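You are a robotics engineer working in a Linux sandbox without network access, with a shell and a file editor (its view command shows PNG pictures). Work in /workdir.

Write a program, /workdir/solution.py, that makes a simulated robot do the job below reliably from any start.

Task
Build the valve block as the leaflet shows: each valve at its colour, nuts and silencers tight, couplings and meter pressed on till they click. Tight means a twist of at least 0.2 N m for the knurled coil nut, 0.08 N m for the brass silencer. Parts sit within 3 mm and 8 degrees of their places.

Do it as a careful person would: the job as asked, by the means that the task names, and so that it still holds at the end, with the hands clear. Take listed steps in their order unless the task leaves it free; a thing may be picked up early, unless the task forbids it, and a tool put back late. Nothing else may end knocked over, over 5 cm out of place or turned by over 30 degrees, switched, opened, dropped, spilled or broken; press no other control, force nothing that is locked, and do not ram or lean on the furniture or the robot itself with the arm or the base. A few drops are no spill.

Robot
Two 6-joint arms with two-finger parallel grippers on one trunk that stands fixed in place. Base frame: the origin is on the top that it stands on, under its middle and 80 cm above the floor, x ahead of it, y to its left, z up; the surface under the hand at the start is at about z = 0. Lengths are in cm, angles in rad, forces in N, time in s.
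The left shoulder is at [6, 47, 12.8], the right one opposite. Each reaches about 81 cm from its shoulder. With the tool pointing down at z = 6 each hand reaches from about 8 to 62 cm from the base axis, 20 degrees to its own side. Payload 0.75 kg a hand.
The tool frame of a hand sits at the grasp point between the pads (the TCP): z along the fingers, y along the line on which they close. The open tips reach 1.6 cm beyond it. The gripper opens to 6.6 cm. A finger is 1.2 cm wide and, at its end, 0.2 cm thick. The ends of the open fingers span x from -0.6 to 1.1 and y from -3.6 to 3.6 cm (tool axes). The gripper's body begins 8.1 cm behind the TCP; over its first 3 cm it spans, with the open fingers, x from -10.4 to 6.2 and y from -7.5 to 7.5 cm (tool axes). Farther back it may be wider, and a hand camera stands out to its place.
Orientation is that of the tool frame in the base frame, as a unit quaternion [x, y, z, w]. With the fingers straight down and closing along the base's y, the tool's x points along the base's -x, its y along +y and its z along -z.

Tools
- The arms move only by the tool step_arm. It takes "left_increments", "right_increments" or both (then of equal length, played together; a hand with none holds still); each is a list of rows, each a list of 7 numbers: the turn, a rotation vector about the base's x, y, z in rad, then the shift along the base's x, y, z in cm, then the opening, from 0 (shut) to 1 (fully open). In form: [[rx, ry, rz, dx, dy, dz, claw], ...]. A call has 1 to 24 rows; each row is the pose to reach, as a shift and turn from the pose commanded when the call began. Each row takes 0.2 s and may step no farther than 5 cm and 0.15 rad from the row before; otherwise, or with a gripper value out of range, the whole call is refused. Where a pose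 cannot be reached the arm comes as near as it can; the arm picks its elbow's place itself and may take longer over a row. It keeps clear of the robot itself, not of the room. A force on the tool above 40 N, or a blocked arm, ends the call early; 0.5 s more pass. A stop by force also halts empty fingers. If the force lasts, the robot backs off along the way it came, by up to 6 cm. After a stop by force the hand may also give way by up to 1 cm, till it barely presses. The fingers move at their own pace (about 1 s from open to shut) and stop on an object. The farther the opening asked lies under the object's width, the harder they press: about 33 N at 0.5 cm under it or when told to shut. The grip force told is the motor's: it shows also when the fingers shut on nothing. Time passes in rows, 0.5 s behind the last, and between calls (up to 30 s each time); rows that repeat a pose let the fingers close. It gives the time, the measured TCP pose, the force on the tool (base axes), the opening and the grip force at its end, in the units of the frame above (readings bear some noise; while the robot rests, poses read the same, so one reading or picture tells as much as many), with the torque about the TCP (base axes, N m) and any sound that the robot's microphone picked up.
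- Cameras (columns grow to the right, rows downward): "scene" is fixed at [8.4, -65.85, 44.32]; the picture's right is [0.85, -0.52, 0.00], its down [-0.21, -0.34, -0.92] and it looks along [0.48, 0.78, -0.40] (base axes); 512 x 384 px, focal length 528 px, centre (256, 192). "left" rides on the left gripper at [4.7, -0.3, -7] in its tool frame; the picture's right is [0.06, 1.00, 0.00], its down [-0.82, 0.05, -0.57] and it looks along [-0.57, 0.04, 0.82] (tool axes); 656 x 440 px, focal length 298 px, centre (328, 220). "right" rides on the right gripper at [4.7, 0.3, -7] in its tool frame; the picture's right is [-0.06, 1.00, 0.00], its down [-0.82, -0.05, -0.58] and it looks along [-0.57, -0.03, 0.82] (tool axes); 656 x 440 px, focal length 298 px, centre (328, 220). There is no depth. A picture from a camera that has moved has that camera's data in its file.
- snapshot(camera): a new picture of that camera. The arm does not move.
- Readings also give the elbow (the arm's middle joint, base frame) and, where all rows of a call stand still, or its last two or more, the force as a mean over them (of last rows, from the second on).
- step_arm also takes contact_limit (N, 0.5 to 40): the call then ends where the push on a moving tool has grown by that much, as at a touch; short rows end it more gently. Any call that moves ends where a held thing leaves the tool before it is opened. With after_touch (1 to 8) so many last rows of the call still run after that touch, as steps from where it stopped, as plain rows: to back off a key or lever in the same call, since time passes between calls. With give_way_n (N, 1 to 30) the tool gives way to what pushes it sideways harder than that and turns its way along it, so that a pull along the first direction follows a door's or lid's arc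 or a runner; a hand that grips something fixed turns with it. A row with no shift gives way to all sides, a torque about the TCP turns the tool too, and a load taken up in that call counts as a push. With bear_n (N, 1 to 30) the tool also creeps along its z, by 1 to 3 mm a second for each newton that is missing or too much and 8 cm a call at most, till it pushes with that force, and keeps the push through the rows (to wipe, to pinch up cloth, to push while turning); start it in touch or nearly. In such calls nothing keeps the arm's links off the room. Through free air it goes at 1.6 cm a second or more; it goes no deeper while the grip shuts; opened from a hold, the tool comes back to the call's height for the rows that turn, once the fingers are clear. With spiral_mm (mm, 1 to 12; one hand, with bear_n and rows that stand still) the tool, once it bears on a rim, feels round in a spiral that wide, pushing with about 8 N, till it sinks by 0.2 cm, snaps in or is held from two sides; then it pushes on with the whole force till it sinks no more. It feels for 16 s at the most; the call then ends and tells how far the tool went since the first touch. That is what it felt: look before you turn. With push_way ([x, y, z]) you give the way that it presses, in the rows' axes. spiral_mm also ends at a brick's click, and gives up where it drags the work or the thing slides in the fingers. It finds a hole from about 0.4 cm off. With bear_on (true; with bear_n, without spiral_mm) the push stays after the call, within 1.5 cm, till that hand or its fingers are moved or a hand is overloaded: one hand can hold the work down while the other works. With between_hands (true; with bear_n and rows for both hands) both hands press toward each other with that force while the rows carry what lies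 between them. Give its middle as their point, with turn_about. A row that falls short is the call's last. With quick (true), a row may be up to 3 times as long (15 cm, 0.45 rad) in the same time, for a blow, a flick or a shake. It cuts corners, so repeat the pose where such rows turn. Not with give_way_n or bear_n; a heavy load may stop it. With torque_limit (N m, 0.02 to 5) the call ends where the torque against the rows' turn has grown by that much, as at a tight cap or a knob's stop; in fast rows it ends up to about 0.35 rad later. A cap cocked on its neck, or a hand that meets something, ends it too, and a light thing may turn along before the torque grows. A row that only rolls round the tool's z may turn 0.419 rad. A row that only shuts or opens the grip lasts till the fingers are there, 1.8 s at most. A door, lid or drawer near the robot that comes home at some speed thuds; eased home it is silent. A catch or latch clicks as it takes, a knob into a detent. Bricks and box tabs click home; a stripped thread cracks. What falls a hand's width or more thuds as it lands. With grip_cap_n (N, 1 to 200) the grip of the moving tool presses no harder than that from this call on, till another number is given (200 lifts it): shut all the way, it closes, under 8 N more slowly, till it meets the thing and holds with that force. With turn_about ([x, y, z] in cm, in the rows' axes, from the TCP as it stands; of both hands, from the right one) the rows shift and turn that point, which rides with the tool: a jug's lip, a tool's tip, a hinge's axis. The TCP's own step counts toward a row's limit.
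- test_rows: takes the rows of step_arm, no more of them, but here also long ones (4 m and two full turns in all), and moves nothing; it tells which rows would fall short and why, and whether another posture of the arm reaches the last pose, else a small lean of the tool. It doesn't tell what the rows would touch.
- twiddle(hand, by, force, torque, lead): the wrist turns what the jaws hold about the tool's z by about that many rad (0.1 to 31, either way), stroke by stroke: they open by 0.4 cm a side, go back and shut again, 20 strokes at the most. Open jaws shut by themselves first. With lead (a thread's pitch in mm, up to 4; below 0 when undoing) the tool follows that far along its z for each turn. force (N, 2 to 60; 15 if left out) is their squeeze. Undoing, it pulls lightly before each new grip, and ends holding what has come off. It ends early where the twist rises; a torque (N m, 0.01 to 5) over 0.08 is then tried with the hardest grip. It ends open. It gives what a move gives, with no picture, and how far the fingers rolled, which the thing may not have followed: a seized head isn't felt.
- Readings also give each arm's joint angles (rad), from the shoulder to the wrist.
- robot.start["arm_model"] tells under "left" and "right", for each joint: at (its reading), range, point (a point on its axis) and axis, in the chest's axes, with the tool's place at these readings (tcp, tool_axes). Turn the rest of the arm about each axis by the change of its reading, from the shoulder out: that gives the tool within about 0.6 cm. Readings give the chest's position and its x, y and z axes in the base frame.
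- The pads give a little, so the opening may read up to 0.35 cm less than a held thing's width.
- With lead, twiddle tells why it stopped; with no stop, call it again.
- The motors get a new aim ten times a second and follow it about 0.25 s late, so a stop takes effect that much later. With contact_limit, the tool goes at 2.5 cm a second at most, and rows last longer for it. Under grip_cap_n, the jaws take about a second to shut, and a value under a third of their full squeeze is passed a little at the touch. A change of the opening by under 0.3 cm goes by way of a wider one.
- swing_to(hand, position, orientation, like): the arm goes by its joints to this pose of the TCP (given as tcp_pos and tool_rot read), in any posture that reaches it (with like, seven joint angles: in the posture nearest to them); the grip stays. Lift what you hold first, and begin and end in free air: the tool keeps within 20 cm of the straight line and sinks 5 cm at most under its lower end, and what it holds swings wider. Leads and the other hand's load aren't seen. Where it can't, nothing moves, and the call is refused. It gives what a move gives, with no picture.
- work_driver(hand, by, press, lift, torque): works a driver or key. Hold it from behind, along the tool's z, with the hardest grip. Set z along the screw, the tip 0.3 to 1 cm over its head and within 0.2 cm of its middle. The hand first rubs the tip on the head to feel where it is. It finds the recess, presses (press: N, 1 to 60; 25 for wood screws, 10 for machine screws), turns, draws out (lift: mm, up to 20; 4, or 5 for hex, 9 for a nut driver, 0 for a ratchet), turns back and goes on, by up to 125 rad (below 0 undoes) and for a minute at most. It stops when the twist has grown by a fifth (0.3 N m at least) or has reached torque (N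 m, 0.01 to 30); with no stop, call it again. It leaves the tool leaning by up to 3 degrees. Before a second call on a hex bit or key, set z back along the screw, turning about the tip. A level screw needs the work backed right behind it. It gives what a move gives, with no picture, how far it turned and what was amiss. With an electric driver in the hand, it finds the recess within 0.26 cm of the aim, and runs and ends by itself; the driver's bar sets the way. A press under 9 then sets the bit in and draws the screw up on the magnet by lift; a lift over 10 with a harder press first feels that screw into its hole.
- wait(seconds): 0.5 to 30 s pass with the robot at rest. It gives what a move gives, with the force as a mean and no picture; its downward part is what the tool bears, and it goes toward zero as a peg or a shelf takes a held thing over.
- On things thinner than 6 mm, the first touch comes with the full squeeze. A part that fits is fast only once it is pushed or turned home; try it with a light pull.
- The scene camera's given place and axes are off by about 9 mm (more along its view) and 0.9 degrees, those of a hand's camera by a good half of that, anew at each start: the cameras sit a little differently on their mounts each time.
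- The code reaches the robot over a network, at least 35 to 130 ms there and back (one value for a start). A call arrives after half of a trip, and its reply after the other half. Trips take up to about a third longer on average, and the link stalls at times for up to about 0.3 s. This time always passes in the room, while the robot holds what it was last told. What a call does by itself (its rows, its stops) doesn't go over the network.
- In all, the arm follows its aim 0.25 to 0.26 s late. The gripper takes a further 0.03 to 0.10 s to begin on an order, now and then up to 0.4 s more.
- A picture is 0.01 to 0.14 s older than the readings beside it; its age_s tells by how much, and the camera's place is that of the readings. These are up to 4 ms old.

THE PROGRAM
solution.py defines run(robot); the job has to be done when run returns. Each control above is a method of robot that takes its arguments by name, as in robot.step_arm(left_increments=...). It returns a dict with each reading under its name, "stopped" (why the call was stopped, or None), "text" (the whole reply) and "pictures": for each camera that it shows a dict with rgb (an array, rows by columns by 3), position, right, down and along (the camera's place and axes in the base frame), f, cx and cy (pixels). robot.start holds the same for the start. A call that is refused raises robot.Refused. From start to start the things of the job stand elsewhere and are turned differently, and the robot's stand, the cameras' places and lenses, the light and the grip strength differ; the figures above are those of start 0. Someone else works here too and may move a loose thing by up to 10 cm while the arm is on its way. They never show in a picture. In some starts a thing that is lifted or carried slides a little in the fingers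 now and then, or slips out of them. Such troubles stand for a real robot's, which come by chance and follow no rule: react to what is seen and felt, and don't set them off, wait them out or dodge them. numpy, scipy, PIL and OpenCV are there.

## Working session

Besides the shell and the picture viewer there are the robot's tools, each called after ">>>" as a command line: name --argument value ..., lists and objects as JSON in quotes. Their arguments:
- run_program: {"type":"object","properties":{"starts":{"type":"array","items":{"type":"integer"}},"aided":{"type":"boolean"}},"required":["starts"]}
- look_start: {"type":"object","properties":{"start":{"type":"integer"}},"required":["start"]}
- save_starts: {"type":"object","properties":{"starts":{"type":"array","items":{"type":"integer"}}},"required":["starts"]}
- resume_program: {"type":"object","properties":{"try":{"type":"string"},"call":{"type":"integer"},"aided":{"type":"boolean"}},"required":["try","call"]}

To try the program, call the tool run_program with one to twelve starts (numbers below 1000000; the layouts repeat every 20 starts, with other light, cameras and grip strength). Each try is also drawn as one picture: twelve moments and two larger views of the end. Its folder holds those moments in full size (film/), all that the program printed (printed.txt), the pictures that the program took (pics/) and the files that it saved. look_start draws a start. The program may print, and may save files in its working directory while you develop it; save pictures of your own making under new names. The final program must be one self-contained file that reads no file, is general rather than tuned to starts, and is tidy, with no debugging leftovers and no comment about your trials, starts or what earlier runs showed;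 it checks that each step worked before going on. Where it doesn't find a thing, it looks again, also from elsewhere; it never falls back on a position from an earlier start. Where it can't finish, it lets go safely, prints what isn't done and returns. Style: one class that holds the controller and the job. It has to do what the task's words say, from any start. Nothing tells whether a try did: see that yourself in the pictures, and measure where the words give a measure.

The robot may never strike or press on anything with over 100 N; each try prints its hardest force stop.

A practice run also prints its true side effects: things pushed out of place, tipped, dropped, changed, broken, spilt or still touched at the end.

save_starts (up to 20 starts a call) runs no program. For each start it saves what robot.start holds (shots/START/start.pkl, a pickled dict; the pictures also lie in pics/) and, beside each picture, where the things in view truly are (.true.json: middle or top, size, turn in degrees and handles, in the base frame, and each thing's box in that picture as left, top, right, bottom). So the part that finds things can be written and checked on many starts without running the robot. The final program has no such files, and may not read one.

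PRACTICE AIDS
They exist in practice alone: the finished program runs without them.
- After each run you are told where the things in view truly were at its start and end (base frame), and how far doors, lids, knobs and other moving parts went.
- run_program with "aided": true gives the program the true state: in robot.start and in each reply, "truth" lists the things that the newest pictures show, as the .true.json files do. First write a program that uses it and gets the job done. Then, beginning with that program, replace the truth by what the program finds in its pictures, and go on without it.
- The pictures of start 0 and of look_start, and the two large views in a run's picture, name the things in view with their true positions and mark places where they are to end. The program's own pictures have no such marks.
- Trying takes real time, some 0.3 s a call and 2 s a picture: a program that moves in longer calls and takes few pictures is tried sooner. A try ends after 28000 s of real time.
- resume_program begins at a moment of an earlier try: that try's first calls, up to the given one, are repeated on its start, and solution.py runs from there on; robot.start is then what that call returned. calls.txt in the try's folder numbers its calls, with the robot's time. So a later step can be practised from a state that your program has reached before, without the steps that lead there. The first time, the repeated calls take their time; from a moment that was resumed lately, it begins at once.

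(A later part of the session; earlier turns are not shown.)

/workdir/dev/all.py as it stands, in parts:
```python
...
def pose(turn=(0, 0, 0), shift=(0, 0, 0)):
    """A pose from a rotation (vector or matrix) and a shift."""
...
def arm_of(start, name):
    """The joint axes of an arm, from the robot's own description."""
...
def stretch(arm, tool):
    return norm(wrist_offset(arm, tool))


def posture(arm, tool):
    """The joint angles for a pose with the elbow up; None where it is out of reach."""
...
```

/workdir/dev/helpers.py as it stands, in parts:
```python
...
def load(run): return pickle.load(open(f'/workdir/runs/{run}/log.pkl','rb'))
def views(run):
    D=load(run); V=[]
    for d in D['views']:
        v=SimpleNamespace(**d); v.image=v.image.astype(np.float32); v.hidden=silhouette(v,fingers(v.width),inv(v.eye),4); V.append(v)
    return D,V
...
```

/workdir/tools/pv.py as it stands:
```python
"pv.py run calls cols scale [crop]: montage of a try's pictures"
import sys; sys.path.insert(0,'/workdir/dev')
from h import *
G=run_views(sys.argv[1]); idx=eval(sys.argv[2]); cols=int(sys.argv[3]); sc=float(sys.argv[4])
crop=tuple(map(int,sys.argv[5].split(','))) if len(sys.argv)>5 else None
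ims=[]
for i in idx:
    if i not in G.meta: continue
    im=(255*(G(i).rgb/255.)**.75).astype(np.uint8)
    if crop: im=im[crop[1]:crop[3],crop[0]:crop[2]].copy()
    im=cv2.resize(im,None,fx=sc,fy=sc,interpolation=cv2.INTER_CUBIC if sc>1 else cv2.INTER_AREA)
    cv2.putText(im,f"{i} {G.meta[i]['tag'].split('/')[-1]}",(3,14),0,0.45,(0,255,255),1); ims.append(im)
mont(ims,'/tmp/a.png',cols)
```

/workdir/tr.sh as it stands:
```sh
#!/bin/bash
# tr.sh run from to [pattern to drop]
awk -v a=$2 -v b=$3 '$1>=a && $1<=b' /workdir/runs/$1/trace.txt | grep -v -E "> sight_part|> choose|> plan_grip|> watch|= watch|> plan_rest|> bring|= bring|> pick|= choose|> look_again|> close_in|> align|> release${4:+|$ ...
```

```bash
cd /workdir; ./tr.sh 017_start212 215 275 | cut -c1-200; cat runs/017_start212/printed.txt
```

```text
 215 292.9 step r 1 <17.12 -15.86 -0.58 y17 t0.3> F [-5.3, -5.7, 18.4] Mz 0.13 w 4.53 q6 0.30/0.34 
 216 293.7 step r 1 <17.12 -15.84 -0.57 y17 t0.4> F [-6.1, -3.8, 24.2] Mz 0.17 w 4.5 q6 0.31/0.35 
 217 294.4 step r 1 <17.13 -15.84 -0.57 y16 t0.5> F [-10.1, -9.9, 26.0] Mz 0.28 w 4.48 q6 0.32/0.36 
 218 295.3 step r 1 <17.12 -15.83 -0.57 y16 t0.5> F [-12.0, -11.3, 30.3] Mz 0.3 w 4.47 q6 0.32/0.35 
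 219 295.3 note close 0.80 <17.24 -15.86 -3.09 y-2 t2.9>
 220 296.4 step r 1 <17.29 -15.82 -0.58 y16 t0.5> F [1.6, 0.6, 2.9] Mz 0.0 w 4.75 q6 0.30/0.30 row 1 : the force on the tool passed its limit at 40 N (the readings are from after the stop)
 221 296.4 note close 0.76 <17.22 -15.84 -3.10 y1 t3.3>
 222 297.8 step r 1 <17.25 -15.77 -0.55 y16 t0.4> F [-4.7, -4.9, 8.5] Mz 0.04 w 4.56 q6 0.32/0.31 ['stops so far: 1, the hardest at 40 N']
 223 298.6 step r 1 <17.24 -15.77 -0.55 y16 t0.4> F [-7.2, -6.6, 14.8] Mz 0.13 w 4.55 q6 0.32/0.31 ['stops so far: 1, the hardest at 40 N']
 224 299.3 step r 1 <17.26 -15.74 -0.55 y16 t0.5> F [-5.5, -5.2, 18.7] Mz 0.08 w 4.53 q6 0.31/0.31 ['stops so far: 1, the hardest at 40 N']
 225 300.1 step r 1 <17.29 -15.73 -0.56 y16 t0.5> F [-9.4, -8.7, 22.9] Mz 0.18 w 4.53 q6 0.31/0.31 ['stops so far: 1, the hardest at 40 N']
 226 300.1 note close 0.75 <17.26 -15.81 -3.10 y1 t2.9>
 226 300.1 ! close_in Setback("the fingers don't get round it")
 226 300.1 ! pick Setback("the fingers don't get round it")
 226 300.1 ! bring Setback("the fingers don't get round it")
 226 300.1 PRINT nut: the fingers don't get round it
 226 300.1 > let_go nut@(0, 0.0, 5.8) False
 227 301.6 step r 3 <17.61 -16.26 -0.54 y17 t0.3> F [-9.8, -9.1, 24.5] Mz 0.28 w 5.92 q6 0.29/0.31 ['stops so far: 1, the hardest at 40 N']
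 228 303.8 step r 8 <17.32 -15.87 3.04 y16 t1.4> F [0.3, -0.5, -5.2] Mz 0.03 w 6.03 q6 0.31/0.31 ['stops so far: 1, the hardest at 40 N']
 228 303.8 > return_to nut@(0, 0.0, 5.8)
 229 306.8 step r 11 <-0.19 0.29 10.39 y-0 t0.5> F [-4.5, -10.6, -2.1] Mz 0.02 w 4.03 q6 1.12/1.11 ['stops so far: 1, the hardest at 40 N']
 229 306.8 > inspect right nut@(0, 0.0, 5.8)
 230 306.8 note inspect 0.20 <-0.00 0.00 5.38 y-0 t0.0>
 230 306.8 = plan_grip {cost=0.01 hand=right grip=<0.05 0.01 2.00 y15 t0.0> direct=True width=2.60 opening=4.60} 
 231 310.0 step r 11 <17.17 -15.77 4.75 y16 t0.9> F [1.3, 1.2, 4.2] Mz 0.02 w 4.63 q6 0.32/0.31 ['stops so far: 1, the hardest at 40 N']
 232 310.0 = sight_part {pose=<17.11 -15.98 -3.07 y1 t3.0> score=0.84 count=117.00 level=-3.10 merit=0.84} 
 232 310.0 = plan_grip {cost=0.03 hand=right grip=<0.05 0.01 2.00 y15 t0.0> direct=True width=2.60 opening=4.60} 
 233 311.7 step r 3 <17.16 -15.81 1.54 y15 t0.6> F [1.5, 0.9, 3.7] Mz 0.0 w 4.63 q6 0.32/0.32 ['stops so far: 1, the hardest at 40 N']
 234 313.0 step r 4 <17.10 -15.87 -0.56 y16 t0.5> F [-7.4, -6.0, 13.1] Mz 0.04 w 4.61 q6 0.32/0.32 ['stops so far: 1, the hardest at 40 N']
 235 313.8 step r 1 <17.11 -15.86 -0.56 y16 t0.5> F [-5.0, -4.1, 18.1] Mz 0.04 w 4.59 q6 0.32/0.32 ['stops so far: 1, the hardest at 40 N']
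 236 314.6 step r 1 <17.14 -15.82 -0.56 y16 t0.7> F [-9.1, -7.5, 21.6] Mz 0.08 w 4.58 q6 0.31/0.32 ['stops so far: 1, the hardest at 40 N']
 237 315.4 step r 1 <17.15 -15.82 -0.55 y16 t0.6> F [-11.0, -7.9, 24.9] Mz 0.18 w 4.59 q6 0.32/0.33 ['stops so far: 1, the hardest at 40 N']
 238 316.1 step r 1 <17.16 -15.80 -0.56 y16 t0.6> F [-13.6, -11.1, 29.3] Mz 0.24 w 4.57 q6 0.32/0.33 ['stops so far: 1, the hardest at 40 N']
 239 316.1 note close 0.77 <17.22 -15.94 -3.09 y-0 t3.4>
 240 317.0 step r 1 <17.19 -15.78 -0.57 y16 t0.3> F [-17.5, -12.9, 31.3] Mz 0.31 w 4.56 q6 0.32/0.34 ['stops so far: 1, the hardest at 40 N']
 241 318.1 step r 1 <17.21 -15.78 -0.58 y16 t0.4> F [-1.0, -1.1, 2.5] Mz 0.0 w 4.61 q6 0.32/0.32 row 1 : the force on the tool passed its limit at 40 N (the readings are from after the stop)
 242 318.1 note close 0.77 <17.23 -15.92 -3.10 y-3 t3.4>
 243 319.0 step r 1 <17.23 -15.77 -0.57 y16 t0.4> F [1.2, 0.0, 13.8] Mz 0.05 w 4.59 q6 0.31/0.32 ['stops so far: 2, the hardest at 40 N']
 244 319.7 step r 1 <17.25 -15.76 -0.56 y16 t0.5> F [-4.6, -3.1, 15.3] Mz 0.08 w 4.61 q6 0.31/0.33 ['stops so far: 2, the hardest at 40 N']
 245 320.5 step r 1 <17.26 -15.75 -0.57 y16 t0.6> F [-2.7, -1.2, 22.3] Mz 0.11 w 4.58 q6 0.31/0.34 ['stops so far: 2, the hardest at 40 N']
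 246 321.3 step r 1 <17.27 -15.74 -0.56 y16 t0.7> F [-10.6, -6.7, 23.4] Mz 0.17 w 4.59 q6 0.32/0.34 ['stops so far: 2, the hardest at 40 N']
 247 321.3 note close 0.72 <17.26 -15.89 -3.09 y2 t3.6>
 247 321.3 ! close_in Setback("the fingers don't get round it")
 247 321.3 ! pick Setback("the fingers don't get round it")
 247 321.3 ! bring Setback("the fingers don't get round it")
 247 321.3 PRINT nut: the fingers don't get round it
 247 321.3 > let_go nut@(0, 0.0, 5.8) False
 248 322.8 step r 3 <17.58 -16.28 -0.56 y16 t0.5> F [-6.9, -7.6, 27.4] Mz 0.3 w 6.0 q6 0.31/0.34 ['stops so far: 2, the hardest at 40 N']
 249 325.0 step r 8 <17.41 -16.12 3.00 y15 t1.5> F [1.3, 1.7, -6.0] Mz 0.04 w 6.09 q6 0.34/0.34 ['stops so far: 2, the hardest at 40 N']
 249 325.0 > return_to nut@(0, 0.0, 5.8)
 250 327.8 step r 11 <-0.03 0.26 10.45 y-0 t0.8> F [-5.0, -10.1, -2.0] Mz 0.03 w 3.99 q6 1.12/1.12 ['stops so far: 2, the hardest at 40 N']
 250 327.8 > inspect right nut@(0, 0.0, 5.8)
 251 327.8 note inspect 0.20 <-0.00 0.00 5.37 y-0 t0.0>
 251 327.8 = plan_grip {cost=0.02 hand=right grip=<0.05 0.01 2.00 y15 t0.0> direct=True width=2.60 opening=4.60} 
 252 331.0 step r 11 <16.96 -15.97 4.54 y15 t1.1> F [1.3, 0.9, 3.1] Mz 0.02 w 4.59 q6 0.32/0.32 ['stops so far: 2, the hardest at 40 N']
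 253 331.0 = sight_part {pose=<16.93 -16.05 -3.07 y-1 t2.6> score=0.85 count=117.00 level=-3.10 merit=0.85} 
 253 331.0 = plan_grip {cost=0.05 hand=right grip=<0.05 0.01 2.00 y15 t0.0> direct=True width=2.60 opening=4.60} 
 254 332.5 step r 3 <16.84 -16.07 1.34 y14 t0.1> F [2.1, 0.8, 2.7] Mz -0.05 w 4.59 q6 0.35/0.35 ['stops so far: 2, the hardest at 40 N']
 255 333.9 step r 4 <16.81 -16.04 -0.56 y15 t0.4> F [-1.3, 0.0, 16.9] Mz 0.19 w 4.53 q6 0.33/0.34 ['stops so far: 2, the hardest at 40 N']
 256 334.7 step r 1 <16.84 -16.03 -0.55 y15 t0.6> F [-9.9, -7.0, 18.4] Mz 0.19 w 4.53 q6 0.33/0.35 ['stops so far: 2, the hardest at 40 N']
 257 335.4 step r 1 <16.86 -16.02 -0.56 y15 t0.5> F [-13.9, -9.8, 23.2] Mz 0.22 w 4.53 q6 0.33/0.36 ['stops so far: 2, the hardest at 40 N']
 258 336.2 step r 1 <16.91 -15.98 -0.56 y15 t0.4> F [-18.0, -13.8, 28.0] Mz 0.27 w 4.5 q6 0.33/0.38 ['stops so far: 2, the hardest at 40 N']
 259 337.2 step r 1 <16.97 -16.04 -0.56 y15 t0.4> F [0.2, -0.8, 2.7] Mz 0.02 w 4.76 q6 0.33/0.33 row 1 : the force on the tool passed its limit at 40 N (the readings are from after the stop)
 260 337.2 note close 0.76 <17.07 -16.00 -3.09 y-3 t3.0>
 261 338.6 step r 1 <17.14 -16.05 -0.57 y15 t0.3> F [-9.0, -7.3, 15.3] Mz 0.21 w 5.03 q6 0.33/0.34 ['stops so far: 3, the hardest at 40 N']
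 262 339.4 step r 1 <17.06 -15.79 -0.57 y14 t0.6> F [-6.5, -6.6, 15.3] Mz 0.17 w 4.51 q6 0.34/0.35 ['stops so far: 3, the hardest at 40 N']
 263 340.2 step r 1 <17.07 -15.78 -0.57 y14 t0.6> F [-5.9, -4.8, 19.4] Mz 0.13 w 4.51 q6 0.34/0.35 ['stops so far: 3, the hardest at 40 N']
 264 341.0 step r 1 <17.10 -15.74 -0.58 y15 t0.7> F [-4.2, -2.5, 27.1] Mz 0.21 w 4.48 q6 0.34/0.36 ['stops so far: 3, the hardest at 40 N']
 265 341.0 note close 0.74 <17.14 -15.96 -3.09 y-2 t3.1>
 266 341.9 step r 1 <17.15 -15.73 -0.55 y15 t0.6> F [-15.9, -11.0, 23.9] Mz 0.26 w 4.5 q6 0.33/0.36 ['stops so far: 3, the hardest at 40 N']
 267 342.8 step r 1 <17.17 -15.71 -0.56 y15 t0.5> F [-11.5, -6.0, 30.2] Mz 0.26 w 4.49 q6 0.33/0.37 ['stops so far: 3, the hardest at 40 N']
 268 343.5 step r 1 <17.19 -15.70 -0.56 y15 t0.6> F [-10.6, -7.3, 37.2] Mz 0.24 w 4.49 q6 0.34/0.37 ['stops so far: 3, the hardest at 40 N']
 269 344.4 step r 1 <17.20 -15.70 -0.56 y15 t0.6> F [0.0, -0.4, 3.3] Mz 0.06 w 4.53 q6 0.34/0.34 row 1 : the force on the tool passed its limit at 41 N (the readings are from after the stop)
 270 344.4 note close 0.75 <17.21 -15.94 -3.09 y-1 t3.2>
 270 344.4 ! close_in Setback("the fingers don't get round it")
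 270 344.4 ! pick Setback("the fingers don't get round it")
 270 344.4 ! bring Setback("the fingers don't get round it")
 270 344.4 PRINT nut: the fingers don't get round it
 270 344.4 > let_go nut@(0, 0.0, 5.8) False
 271 345.9 step r 3 <17.32 -16.00 -0.55 y14 t0.4> F [0.4, -1.0, 0.2] Mz 0.04 w 6.03 q6 0.33/0.34 ['stops so far: 4, the hardest at 41 N']
 272 348.1 step r 8 <17.07 -15.77 4.51 y15 t0.1> F [0.8, 0.2, -5.2] Mz -0.03 w 6.04 q6 0.33/0.34 ['stops so far: 4, the hardest at 41 N']
 272 348.1 > return_to nut@(0, 0.0, 5.8)
 273 350.9 step r 11 <-0.09 0.05 10.38 y0 t0.6> F [-4.6, -11.3, -3.6] Mz 0.04 w 4.04 q6 1.10/1.10 ['stops so far: 4, the hardest at 41 N']
 273 350.9 > inspect right nut@(0, 0.0, 5.8)
 274 350.9 note inspect 0.18 <-0.00 -0.00 5.37 y0 t0.0>
 274 350.9 = plan_grip {cost=0.03 hand=right grip=<0.05 0.01 2.00 y15 t0.0> direct=True width=2.60 opening=4.60} 
 275 354.0 step r 11 <16.79 -15.95 4.78 y14 t0.7> F [1.3, 1.1, 4.1] Mz -0.02 w 4.64 q6 0.34/0.34 ['stops so far: 4, the hardest at 41 N']
98 yellow valve: it slipped out of the fingers
226 nut: the fingers don't get round it
247 nut: the fingers don't get round it
270 nut: the fingers don't get round it
290 nut: the fingers don't get round it
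310 nut: the fingers don't get round it
330 nut: the fingers don't get round it
353 nut: the fingers don't get round it
356 The valve block is built.
gas71 yel108 coi52 nut146FAIL cpu 44 MB 198
```

```bash
cd /workdir; python tools/pv.py 017_start212 "[232,239]" 2 1.3 0,0,656,440; cat dev/h.py
```

```text
"dev helpers: loads the source pieces into one namespace"
import glob,pickle,sys,os,time
_src=os.environ.get('SRC') or '/workdir/dev/all.py'
if not os.environ.get('SRC'):
    _t=''.join(open(f).read() for f in sorted(glob.glob('/workdir/src/*.py')))
    if not os.path.exists(_src) or open(_src).read()!=_t: open(_src,'w').write(_t)
exec(compile(open(_src).read(),_src,'exec'))
exec(open('/workdir/dev/helpers.py').read())
```

View /tmp/a.png

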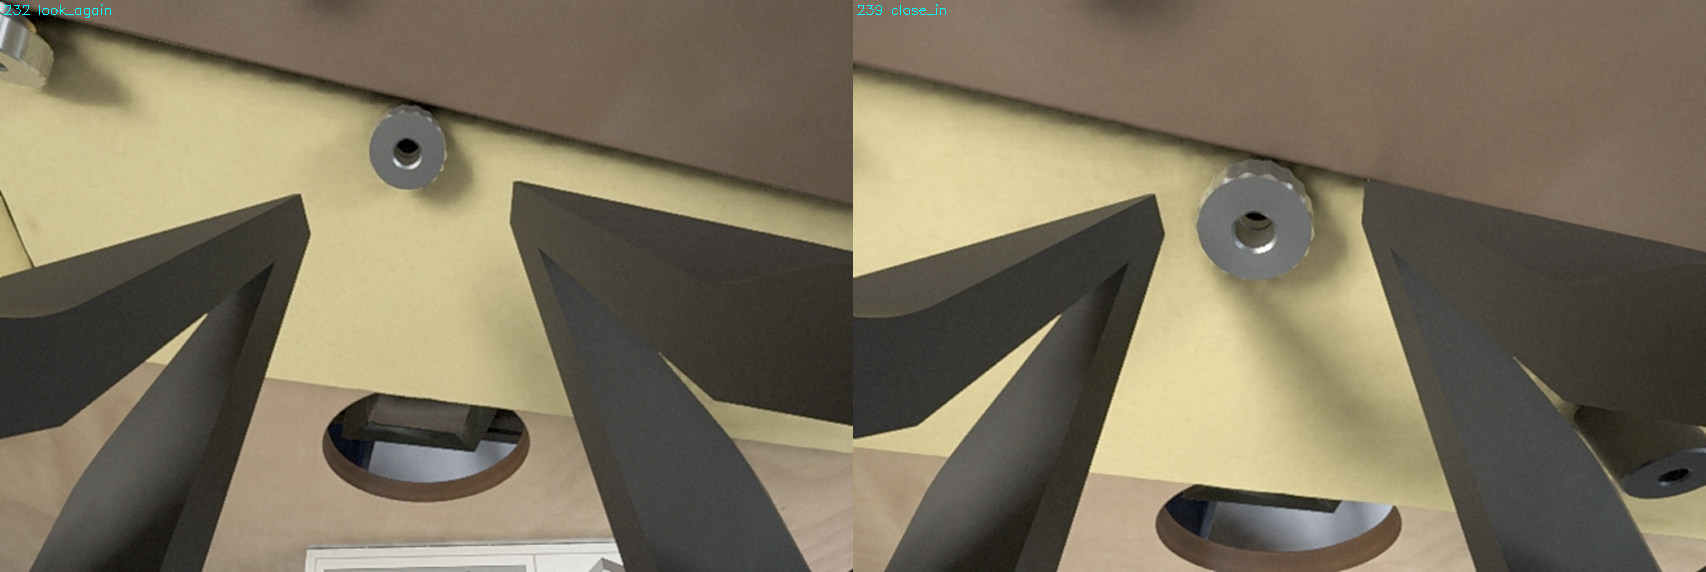

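```bash
cd /workdir; grep -n "passed its limit" runs/017_start2*/trace.txt | grep -v start212 | cut -c1-220; cat runs/017_start213/printed.txt; cat runs/017_start203/printed.txt;  cat runs/017_start204/printed.txt; cat runs/017_start205/printed.txt; head -20 runs/017_start205/trace.txt
```

```text
runs/017_start213/trace.txt:418:  85  136.5   step l 12  <0.38 5.96 7.98 y-0 t2.2> F [-0.9, 2.0, 0.8] Mz 0.01 w 3.1 q6 1.03/1.03 stopped in row 11 (left hand): the force on the tool passed its limit at 44 N (the readings
187 nut: it isn't between the fingers
235 The valve block is built.
gas48 blu34 coi63 nut183 cpu 40 MB 199
119 coil: it is no longer where it was seen
235 nut: it isn't between the fingers
288 The valve block is built.
gas74 red29 coi59 nut209 cpu 44 MB 200
150 silencer: it isn't between the fingers
186 silencer: it is no longer where it was seen
222 silencer: it is no longer where it was seen
258 silencer: it is no longer where it was seen
328 silencer: it slipped out of the fingers
380 Not done: silencer, meter
sil493 cpu 61 MB 215
0 the hand can't take the pose
1 Not done: silencer, silencer, coupling, coupling
 cpu 1 MB 88
   0    0.0 > calibrate
   0    0.0  > park right
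   0    0.0   ! park Setback("the hand can't take the pose")
   0    0.0  ! calibrate Setback("the hand can't take the pose")
   0    0.0 PRINT the hand can't take the pose
   0    0.0 > park left
   1    1.8  step l 6  <21.90 38.01 25.44 y0 t0.7> F [3.8, -1.5, 4.2] Mz -0.07 w 6.6 q6 0.52/0.51  
   1    1.8 > park right
   1    1.8  ! park Setback("the hand can't take the pose")
   1    1.8 PRINT Not done: silencer, silencer, coupling, coupling
```

```bash
cd /workdir; ./tr.sh 017_start213 76 92 | cut -c1-200; cat > /tmp/t1.py <<'E'
exec(open('/workdir/dev/h.py').read())
d=pickle.load(open('/workdir/runs/017_start205/views.pkl','rb'))
st=d['start']
for k in st:
    if 'right' in k: print(k,st[k])
arm=arm_of(st,'right'); print(arm.limits, arm.home, arm.points)
tool=pose(Rotation.from_quat(st['right_tool_rot']).as_matrix(), st['right_tcp_pos'])
print(stretch(arm,tool), posture(arm,tool))
E
python /tmp/t1.py
```

```text
 76 123.1 step l 6 <-2.68 18.96 4.43 y-103 t0.2> F [0.7, -0.8, -6.4] Mz 0.02 w 3.1 q6 -0.86/-0.85 
 76 123.1 = pick (left, True) 
 76 123.1 > start_on_peg left blue valve@(0, 6.0, 0.6)
 77 128.0 step l 21 <0.28 5.73 10.68 y1 t1.3> F [-6.3, 10.3, -3.5] Mz 0.01 w 3.1 q6 1.07/1.07 
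 78 128.0 held <0.26 0.00 2.38 y-0 t1.7> part at <0.06 5.69 8.37 y1 t3.1> drift [-0.02 -0.03 0.08] TRUE [30.0, 5.7, 14.2] y-89.0 t1 foot 8.30
 79 129.4 step l 2 <0.27 5.93 11.33 y-0 t1.3> F [-7.5, 10.3, -3.7] Mz 0.02 w 3.1 q6 1.04/1.03 
 80 130.6 step l 3 <0.23 5.94 10.14 y-0 t1.6> F [0.3, -0.7, 3.7] Mz -0.01 w 3.1 q6 1.03/1.03 
 81 131.5 step l 1 <0.33 5.98 9.64 y-0 t1.7> F [1.8, -4.2, 2.7] Mz -0.07 w 3.1 q6 1.03/1.03 
 82 131.5 held <0.26 0.00 2.38 y-0 t1.7> part at <0.03 5.99 7.27 y-0 t0.1> drift [ 0.03 0.01 -0. ] TRUE [30.1, 6.0, 13.1] y-90.0 t2 foot 7.20
 83 133.3 step l 4 <0.31 6.02 8.73 y0 t1.7> F [1.1, -1.8, 4.1] Mz -0.02 w 3.1 q6 1.03/1.03 
 84 133.3 held <0.26 0.00 2.38 y-0 t1.7> part at <-0.00 6.05 6.34 y0 t0.0> drift [ 0.01 0.04 -0.02] TRUE [30.1, 6.0, 12.1] y-90.0 t2 foot 6.30
 84 133.3 = start_on_peg True 
 84 133.3 > slide_home left blue valve@(0, 6.0, 0.6)
 85 136.5 step l 12 <0.38 5.96 7.98 y-0 t2.2> F [-0.9, 2.0, 0.8] Mz 0.01 w 3.1 q6 1.03/1.03 row 11 : the force on the tool passed its limit at 44 N (the readings are from after the stop)
 86 136.5 held <0.33 -0.01 2.21 y0 t0.0> part at <0.06 5.91 5.77 y-0 t2.3> drift [ 0.03 0.05 -0. ] TRUE [30.1, 5.9, 11.6] y-90.0 t2 foot 5.70
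 87 139.8 step l 12 <0.30 5.98 2.88 y0 t0.2> F [-0.5, 0.2, 3.4] Mz -0.09 w 3.1 q6 1.05/1.05 ['stops so far: 1, the hardest at 44 N']
 88 139.8 held <0.34 -0.01 2.21 y0 t0.0> part at <0.07 5.97 0.60 y-0 t0.2> drift [ 0.11 0. -0.07] TRUE [30.1, 5.9, 6.5] y-90.0 t2 foot 0.60
 88 139.8 = slide_home True 
 89 141.6 step l 3 <0.30 6.07 2.62 y-0 t0.4> F [0.5, -0.2, 1.9] Mz 0.0 w 4.6 q6 1.05/1.05 ['stops so far: 1, the hardest at 44 N']
 90 143.8 step l 8 <0.19 6.20 7.55 y0 t1.0> F [0.9, -1.6, -4.3] Mz 0.04 w 4.6 q6 1.05/1.05 ['stops so far: 1, the hardest at 44 N']
 90 143.8 > inspect left blue valve@(0, 6.0, 0.6)
 91 143.8 note inspect 0.87 <0.00 6.00 0.62 y0 t0.1>
 91 143.8 = inspect <0.00 6.00 0.62 y0 t0.1> 
 91 143.8 = fill True [1.9s]
 91 143.8 PRINT blue valve fitted
 91 143.8 > fill coil@(0, 6.0, 3.2)
 91 143.8 CHECKPOINT c6 91
 91 143.8 = plan_grip {cost=3.56 hand=left grip=<0.01 -0.30 2.45 y-89 t0.0> direct=False width=3.00 opening=5.00} 
 92 149.9 step l 24 <9.28 33.36 11.33 y-82 t18.1> F [10.6, -1.1, 0.6] Mz -0.13 w 5.0 q6 -1.29/-1.30 ['stops so far: 1, the hardest at 44 N']
right_tcp_pos [28.89, -0.59, 23.84]
right_tool_rot [-0.002, 1.0, -0.006, -0.004]
right_ft_force [-0.4, 0.9, 0.1]
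right_moment [-0.02, 0.04, -0.01]
right_grip_width 6.6
right_gripper_force 0.2
right_joint angles [1.112, 0.841, 0.0, 0.188, 0.002, 2.126, 1.108]
right_elbow [17.6, -23.41, 28.4]
[[-3.05  3.05]
 [-1.82  1.22]
 [ 0.03  3.11]
 [-3.05  3.05]
 [-1.83  2.2 ]
 [-3.05  3.05]] [1.11 0.84 0.19 0.   2.13 1.11] [[  5.98 -47.     8.02]
 [  5.98 -47.    12.82]
 [ 17.64 -23.4   28.4 ]
 [ 25.23  -8.03  38.69]
 [ 29.03  -0.35  43.84]
 [ 28.95  -0.48  33.37]]
60.58588124909075 None
```

```bash
cd /workdir; ./tr.sh 017_start204 60 160 "sight_part" | sed -E "s/\['stops.*//" | cut -c1-170
```

```text
 60 90.5 step r 9 <1.03 -11.64 11.02 y0 t0.6> F [-7.1, -5.5, -4.0] Mz -0.01 w 1.41 q6 0.73/0.72 
 61 90.5 held <0.04 0.01 2.78 y-17 t0.0> part at <0.94 -11.66 8.26 y17 t0.6> drift [-0.04 -0. 0.03] TRUE [35.9, -21.6, 14.4] y106.0 t1 foot 8.30
 62 92.0 step r 4 <1.20 -11.64 5.34 y1 t0.2> F [1.2, 1.4, 3.4] Mz 0.06 w 1.41 q6 0.72/0.71 
 63 93.0 step r 2 <1.19 -11.83 3.86 y-0 t0.5> F [1.2, 1.1, 3.0] Mz 0.04 w 1.41 q6 0.72/0.71 
 64 93.0 held <0.02 -0.02 2.78 y-17 t0.0> part at <1.19 -11.79 1.08 y17 t0.4> drift [ 0.04 0.07 -0. ] TRUE [36.1, -21.8, 7.2] y105.0 t1 foot 1.20
 65 110.8 step r 2 {'bear_n': 6, 'spiral_mm': 3} <1.26 -11.75 3.03 y1 t0.3> F [8.0, 6.6, 9.4] Mz 0.06 w 1.44 q6 0.69/0.71 ['the right tool went since the first touch: [0.
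 66 110.8 held <0.00 -0.02 2.78 y-17 t0.0> part at <1.19 -11.80 0.23 y18 t0.3> drift [-0.06 -0.05 -0.02] TRUE [36.1, -21.8, 6.4] y106.0 t0 foot 0.40
 66 110.8 = start_on_peg True 
 66 110.8 > screw_home right silencer@(1.1, -11.8, 0)
 67 114.3 step r 8 {'torque_limit': 0.084} <1.04 -11.81 2.98 y-123 t0.4> F [8.0, 7.4, 8.7] Mz 0.03 w 1.44 q6 2.86/2.85 
 67 114.3 > wind_back right silencer@(1.1, -11.8, 0) 0.20
 68 115.3 step r 1 <0.49 -11.45 2.98 y-123 t0.8> F [-0.1, 4.3, 7.4] Mz 0.02 w 2.97 q6 2.87/2.85 
 69 117.1 step r 6 <0.43 -12.59 4.86 y-124 t2.1> F [0.9, 1.3, -5.0] Mz 0.0 w 3.03 q6 2.87/2.85 
 70 120.5 step r 14 <0.56 -12.47 5.07 y-157 t1.7> F [3.1, 1.9, -2.5] Mz 0.06 w 3.03 q6 -2.83/-2.85 
 70 120.5 > regrip right silencer@(1.1, -11.8, 0) <1.10 -11.80 0.20 y0 t0.0> -2.75
 71 121.2 step r 1 <1.07 -12.18 4.62 y-158 t0.7> F [-5.4, -5.4, -0.8] Mz -0.01 w 3.03 q6 -2.82/-2.83 
 72 122.0 step r 1 <1.03 -11.75 4.71 y-157 t0.3> F [1.1, -0.6, -2.7] Mz -0.01 w 3.03 q6 -2.82/-2.83 
 73 123.2 step r 3 <1.28 -11.61 2.94 y-157 t0.2> F [0.3, 0.8, 3.7] Mz 0.04 w 3.03 q6 -2.82/-2.83 
 74 124.0 step r 1 <1.20 -11.77 2.78 y-157 t0.1> F [5.9, 5.4, -1.9] Mz -0.04 w 3.03 q6 -2.82/-2.83 
 75 124.7 step r 1 <1.06 -11.91 2.78 y-157 t0.2> F [8.1, 6.4, -2.2] Mz -0.02 w 3.03 q6 -2.82/-2.83 
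 76 125.5 step r 1 <0.91 -11.93 2.81 y-157 t0.5> F [2.7, 2.8, -4.5] Mz 0.0 w 3.03 q6 -2.82/-2.83 
 77 126.3 step r 1 <0.96 -11.93 2.86 y-157 t0.4> F [0.8, 1.2, -4.7] Mz 0.01 w 3.03 q6 -2.82/-2.83 
 79 126.3 note close 0.63 <1.18 -11.86 0.20 y7 t2.7>
 80 127.6 step r 1 <1.03 -11.77 2.89 y-157 t0.2> F [3.6, 2.7, -0.2] Mz 0.01 w 1.56 q6 -2.82/-2.83 
 80 127.6 = close_in {kind=silencer pose=<0.14 -0.00 2.61 y-164 t0.0> width=1.56} 
 81 135.4 step r 24 {'torque_limit': 0.084} <1.01 -11.92 2.92 y-66 t0.6> F [2.6, 2.6, -1.7] Mz 0.0 w 1.44 q6 1.87/1.87 
 82 138.2 step r 5 {'torque_limit': 0.084} <0.97 -11.86 2.91 y-122 t0.2> F [0.0, 1.2, -0.6] Mz 0.03 w 1.44 q6 2.85/2.85 
 82 138.2 > wind_back right silencer@(1.1, -11.8, 0) 0.12
 83 139.2 step r 1 <1.05 -11.91 2.95 y-122 t0.3> F [-0.3, -0.4, -4.4] Mz 0.04 w 3.03 q6 2.86/2.85 
 84 140.9 step r 6 <0.97 -12.03 5.34 y-123 t0.3> F [1.8, 0.2, -5.5] Mz 0.02 w 3.03 q6 2.86/2.85 
 85 144.3 step r 14 <1.11 -11.81 5.71 y-157 t0.5> F [1.3, 1.1, -3.5] Mz -0.01 w 3.03 q6 -2.83/-2.85 
 85 144.3 > regrip right silencer@(1.1, -11.8, 0) <1.10 -11.80 0.12 y0 t0.0> -2.73
 86 145.1 step r 1 <1.25 -11.58 5.15 y-156 t0.8> F [0.9, 0.7, 3.2] Mz -0.02 w 3.03 q6 -2.83/-2.85 
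 87 146.1 step r 1 <1.23 -11.72 4.73 y-156 t0.4> F [1.2, 1.9, 2.5] Mz 0.01 w 3.03 q6 -2.84/-2.85 
 88 147.2 step r 3 <1.13 -11.78 2.94 y-156 t0.2> F [1.2, -0.1, 4.2] Mz 0.07 w 3.03 q6 -2.84/-2.84 
 90 147.2 note close 0.72 <1.05 -11.92 0.11 y32 t1.6>
 91 148.3 step r 1 <0.93 -11.92 2.79 y-157 t0.3> F [8.3, 6.9, -1.7] Mz 0.04 w 3.03 q6 -2.83/-2.84 
 93 148.3 note close 0.68 <1.05 -11.92 0.12 y34 t2.7>
 94 149.5 step r 1 <0.76 -11.87 2.80 y-157 t0.3> F [3.3, 2.7, 0.0] Mz -0.02 w 1.74 q6 -2.83/-2.84 
 94 149.5 = close_in {kind=silencer pose=<0.12 0.00 2.65 y169 t0.0> width=1.74} 
 95 157.3 step r 24 {'torque_limit': 0.084} <0.81 -12.24 2.81 y-66 t0.3> F [2.9, 1.3, -0.5] Mz 0.08 w 1.44 q6 1.87/1.87 
 96 158.8 step r 5 {'torque_limit': 0.084} <0.60 -12.13 2.79 y-123 t0.2> F [1.1, 1.4, 0.5] Mz 0.09 w 1.44 q6 2.86/2.85 
 96 158.8 > wind_back right silencer@(1.1, -11.8, 0) 0.03
 97 159.8 step r 1 <0.70 -12.03 2.78 y-123 t0.3> F [3.4, 3.1, -1.1] Mz 0.08 w 3.03 q6 2.86/2.85 
 98 161.6 step r 6 <0.63 -12.11 5.14 y-123 t0.2> F [0.3, 0.9, -5.6] Mz 0.0 w 3.03 q6 2.86/2.85 
 99 165.0 step r 14 <0.66 -11.94 5.48 y-157 t0.3> F [-0.1, -1.5, -4.6] Mz -0.06 w 3.03 q6 -2.83/-2.85 
 99 165.0 > regrip right silencer@(1.1, -11.8, 0) <1.10 -11.80 0.03 y0 t0.0> -2.74
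 100 165.8 step r 1 <0.99 -11.77 4.75 y-157 t0.2> F [-5.8, -5.6, -0.6] Mz -0.04 w 3.03 q6 -2.83/-2.85 
 101 166.9 step r 3 <1.19 -11.68 2.85 y-157 t0.4> F [0.6, 0.5, 3.5] Mz 0.03 w 3.03 q6 -2.83/-2.84 
 102 167.7 step r 1 <1.11 -11.81 2.72 y-157 t0.1> F [1.9, 1.2, 2.7] Mz -0.01 w 3.03 q6 -2.83/-2.84 
 104 167.7 note close 0.69 <0.81 -12.01 0.02 y33 t2.3>
 105 168.7 step r 1 <0.80 -12.07 2.73 y-157 t0.3> F [8.0, 5.9, -0.9] Mz 0.05 w 3.03 q6 -2.83/-2.84 
 107 168.7 note close 0.71 <0.76 -12.05 0.03 y31 t1.9>
 108 170.1 step r 1 <0.56 -11.96 2.78 y-157 t0.2> F [5.3, 4.7, -0.1] Mz 0.03 w 1.44 q6 -2.83/-2.84 
 108 170.1 = close_in {kind=silencer pose=<0.02 -0.00 2.67 y172 t0.0> width=1.44} 
 109 177.0 step r 24 {'torque_limit': 0.084} <0.45 -12.29 2.73 y-66 t0.7> F [0.1, -1.0, -1.0] Mz 0.01 w 1.44 q6 1.88/1.87 
 110 179.9 step r 5 {'torque_limit': 0.084} <0.32 -12.13 2.74 y-117 t0.7> F [2.1, 0.3, 1.2] Mz -0.13 w 1.41 q6 2.78/2.78 row 5 : the torque grew by the amount asked
 110 179.9 > tighten right 0.08
 111 181.5 step r 5 <0.32 -12.13 2.74 y-119 t0.7> F [1.8, 1.1, -0.8] Mz 0.09 w 1.41 q6 2.81/2.84 
 112 183.0 step r 5 <0.29 -12.16 2.75 y-123 t0.8> F [-1.0, -0.5, 0.4] Mz 0.07 w 1.41 q6 2.87/2.90 
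 113 184.6 step r 5 <0.26 -12.17 2.75 y-126 t0.9> F [-0.8, -0.9, 0.2] Mz 0.06 w 1.44 q6 2.93/2.96 
 113 184.6 = tighten False 
 113 184.6 > wind_back right silencer@(1.1, -11.8, 0) 0
 114 185.6 step r 1 <0.29 -12.21 2.76 y-127 t1.0> F [2.3, 1.1, 1.1] Mz -0.01 w 3.03 q6 2.95/2.96 
 115 187.4 step r 6 <0.16 -12.27 4.92 y-127 t1.3> F [0.6, 0.9, -5.8] Mz 0.02 w 3.03 q6 2.94/2.96 
 116 191.2 step r 15 <0.48 -11.98 5.47 y-154 t1.2> F [5.2, 5.0, -1.1] Mz 0.0 w 3.03 q6 -2.85/-2.85 
 116 191.2 > regrip right silencer@(1.1, -11.8, 0) <1.10 -11.80 0.00 y0 t0.0> -2.69
 117 191.9 step r 1 <0.84 -11.87 4.68 y-154 t0.7> F [-0.1, 0.6, 3.7] Mz 0.04 w 3.03 q6 -2.87/-2.87 
 118 193.2 step r 3 <1.04 -11.77 2.60 y-154 t0.0> F [2.1, 2.3, 4.2] Mz 0.06 w 3.03 q6 -2.88/-2.87 
 119 194.0 step r 1 <1.01 -11.82 2.55 y-154 t0.1> F [6.4, 5.7, -0.8] Mz 0.02 w 3.03 q6 -2.87/-2.87 
 120 194.7 step r 1 <1.00 -11.92 2.55 y-154 t0.4> F [2.1, 3.1, -3.4] Mz 0.0 w 3.03 q6 -2.87/-2.86 
 121 195.6 step r 1 <0.99 -12.07 2.62 y-154 t0.6> F [3.1, 1.7, -3.3] Mz -0.01 w 3.03 q6 -2.87/-2.86 
 122 196.4 step r 1 <1.05 -11.92 2.71 y-154 t0.3> F [0.4, -0.8, -4.1] Mz 0.06 w 3.03 q6 -2.87/-2.86 
 124 196.4 note close 0.35 <0.75 -11.96 -0.00 y14 t0.8>
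 125 197.6 step r 1 <0.86 -11.77 2.86 y-155 t0.5> F [6.9, 5.3, -2.3] Mz 0.03 w 3.03 q6 -2.87/-2.86 
 126 198.4 step r 1 <0.67 -11.80 2.87 y-154 t0.3> F [5.1, 4.1, -3.0] Mz -0.05 w 3.03 q6 -2.86/-2.87 
 127 199.2 step r 1 <0.66 -11.81 2.87 y-154 t0.3> F [6.7, 5.2, -1.6] Mz -0.02 w 3.03 q6 -2.87/-2.87 
 128 199.9 step r 1 <0.75 -12.10 2.73 y-154 t0.0> F [-1.7, -1.1, 0.5] Mz -0.05 w 3.03 q6 -2.88/-2.87 
 129 199.9 note close 0.71 <0.44 -12.12 -0.00 y25 t0.6>
 130 200.9 step r 1 <0.56 -12.11 2.73 y-154 t0.3> F [6.9, 6.0, -3.0] Mz 0.09 w 3.03 q6 -2.87/-2.86 
 131 201.9 step r 1 <0.42 -12.18 2.71 y-155 t0.3> F [9.0, 6.2, -2.4] Mz -0.03 w 3.03 q6 -2.87/-2.86 
 132 201.9 note close 0.69 <0.39 -12.11 -0.00 y25 t1.8>
 133 203.2 step r 1 <0.30 -12.06 2.76 y-154 t0.2> F [2.2, 2.1, 0.2] Mz -0.01 w 1.41 q6 -2.87/-2.86 
 133 203.2 = close_in {kind=silencer pose=<-0.02 0.00 2.74 y-179 t0.0> width=1.41} 
 134 204.9 step r 24 {'torque_limit': 0.084} <0.14 -12.00 2.84 y176 t0.1> F [0.1, -0.4, 0.5] Mz -0.1 w 1.41 q6 -2.33/-2.33 row 4 : the torque grew by the amount asked
 134 204.9 > tighten right 0.08
 135 206.5 step r 5 <0.13 -11.99 2.84 y174 t0.0> F [-0.8, -1.4, -0.2] Mz 0.07 w 1.41 q6 -2.30/-2.27 
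 136 208.1 step r 5 <0.12 -11.96 2.84 y171 t0.0> F [-1.6, -1.8, -0.9] Mz 0.11 w 1.41 q6 -2.25/-2.21 
 137 209.7 step r 5 <0.12 -11.94 2.85 y167 t0.2> F [0.8, 0.7, -0.9] Mz 0.05 w 1.41 q6 -2.18/-2.15 
 138 211.2 step r 5 <0.10 -11.89 2.83 y164 t0.2> F [-0.6, -0.6, -0.3] Mz 0.06 w 1.41 q6 -2.12/-2.09 
 138 211.2 = tighten False 
 139 221.8 step r 24 {'torque_limit': 0.084} <0.22 -11.95 3.04 y-108 t0.9> F [5.6, 3.0, 6.0] Mz 0.08 w 1.38 q6 2.61/2.65 
 140 222.6 step r 1 {'torque_limit': 0.084} <0.32 -11.84 3.05 y-120 t0.6> F [6.1, 4.4, 8.0] Mz 0.05 w 1.35 q6 2.81/2.85 
 140 222.6 > wind_back right silencer@(1.1, -11.8, 0) 0
 141 223.5 step r 1 <0.20 -11.88 2.97 y-120 t0.9> F [1.0, 0.9, 0.9] Mz 0.06 w 3.06 q6 2.81/2.85 
 142 225.3 step r 6 <-0.05 -12.19 4.62 y-120 t1.7> F [0.0, 1.3, -5.0] Mz 0.0 w 3.06 q6 2.82/2.85 
 143 228.7 step r 14 <0.19 -11.85 5.03 y-154 t0.5> F [7.7, 6.2, -1.2] Mz 0.03 w 3.06 q6 -2.87/-2.85 
 143 228.7 > regrip right silencer@(1.1, -11.8, 0) <1.10 -11.80 0.00 y0 t0.0> -2.68
 144 229.5 step r 1 <0.68 -11.95 4.58 y-153 t0.3> F [-5.8, -4.7, -0.1] Mz 0.02 w 3.06 q6 -2.88/-2.86 
 145 230.2 step r 1 <1.03 -11.85 4.59 y-154 t0.3> F [-6.9, -5.3, -0.6] Mz 0.01 w 3.06 q6 -2.88/-2.86 
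 146 231.4 step r 3 <1.31 -11.69 2.96 y-154 t0.7> F [1.1, 1.7, 3.8] Mz 0.06 w 3.06 q6 -2.88/-2.86 
 147 232.2 step r 1 <1.25 -11.75 2.83 y-154 t0.4> F [1.0, 1.0, 2.7] Mz -0.03 w 3.06 q6 -2.88/-2.86 
 148 233.0 step r 1 <1.08 -11.89 2.69 y-154 t0.1> F [0.1, -0.3, 0.7] Mz -0.03 w 3.06 q6 -2.88/-2.85 
 150 233.0 note close 0.23 <0.74 -11.97 -0.01 y8 t1.1>
 150 233.0 ! close_in Setback("it isn't between the fingers")
 150 233.0 ! regrip Setback("it isn't between the fingers")
 150 233.0 ! wind_back Setback("it isn't between the fingers")
 150 233.0 ! screw_home Setback("it isn't between the fingers")
 150 233.0 PRINT silencer: it isn't between the fingers
 150 233.0 > let_go silencer@(1.1, -11.8, 0) True
 151 234.6 step r 3 <0.90 -12.04 2.56 y-154 t0.6> F [-5.1, -2.9, -0.2] Mz -0.03 w 4.56 q6 -2.88/-2.85 
 152 236.7 step r 8 <0.71 -12.22 7.84 y-154 t1.2> F [1.4, 0.6, -5.7] Mz -0.01 w 4.56 q6 -2.88/-2.85 
 152 236.7 > return_to silencer@(1.1, -11.8, 0)
 153 242.2 step r 24 <1.18 -11.69 10.41 y67 t1.5> F [-7.0, -4.4, -1.8] Mz 0.01 w 3.06 q6 -0.42/-0.42 
 154 245.0 step r 11 <1.14 -11.44 10.39 y-0 t1.8> F [-6.0, -5.0, -2.5] Mz 0.01 w 3.06 q6 0.74/0.75 
 154 245.0 > inspect right silencer@(1.1, -11.8, 0)
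 155 245.0 note inspect 0.04 <1.10 -11.80 0.03 y40 t0.0>
 155 245.0 > search silencer
 156 247.0 step r 6 <-14.28 -17.27 18.40 y1 t0.4> F [4.5, 5.2, 2.9] Mz -0.01 w 6.6 q6 0.95/0.97 
 158 248.5 step r 4 <-3.69 -21.30 18.18 y1 t0.6> F [-4.4, -3.7, -3.3] Mz 0.02 w 6.6 q6 0.57/0.58 
 160 249.9 step r 4 <6.47 -19.39 18.50 y1 t12.0> F [-7.5, -2.5, -2.8] Mz -0.01 w 6.6 q6 0.54/0.55 
```

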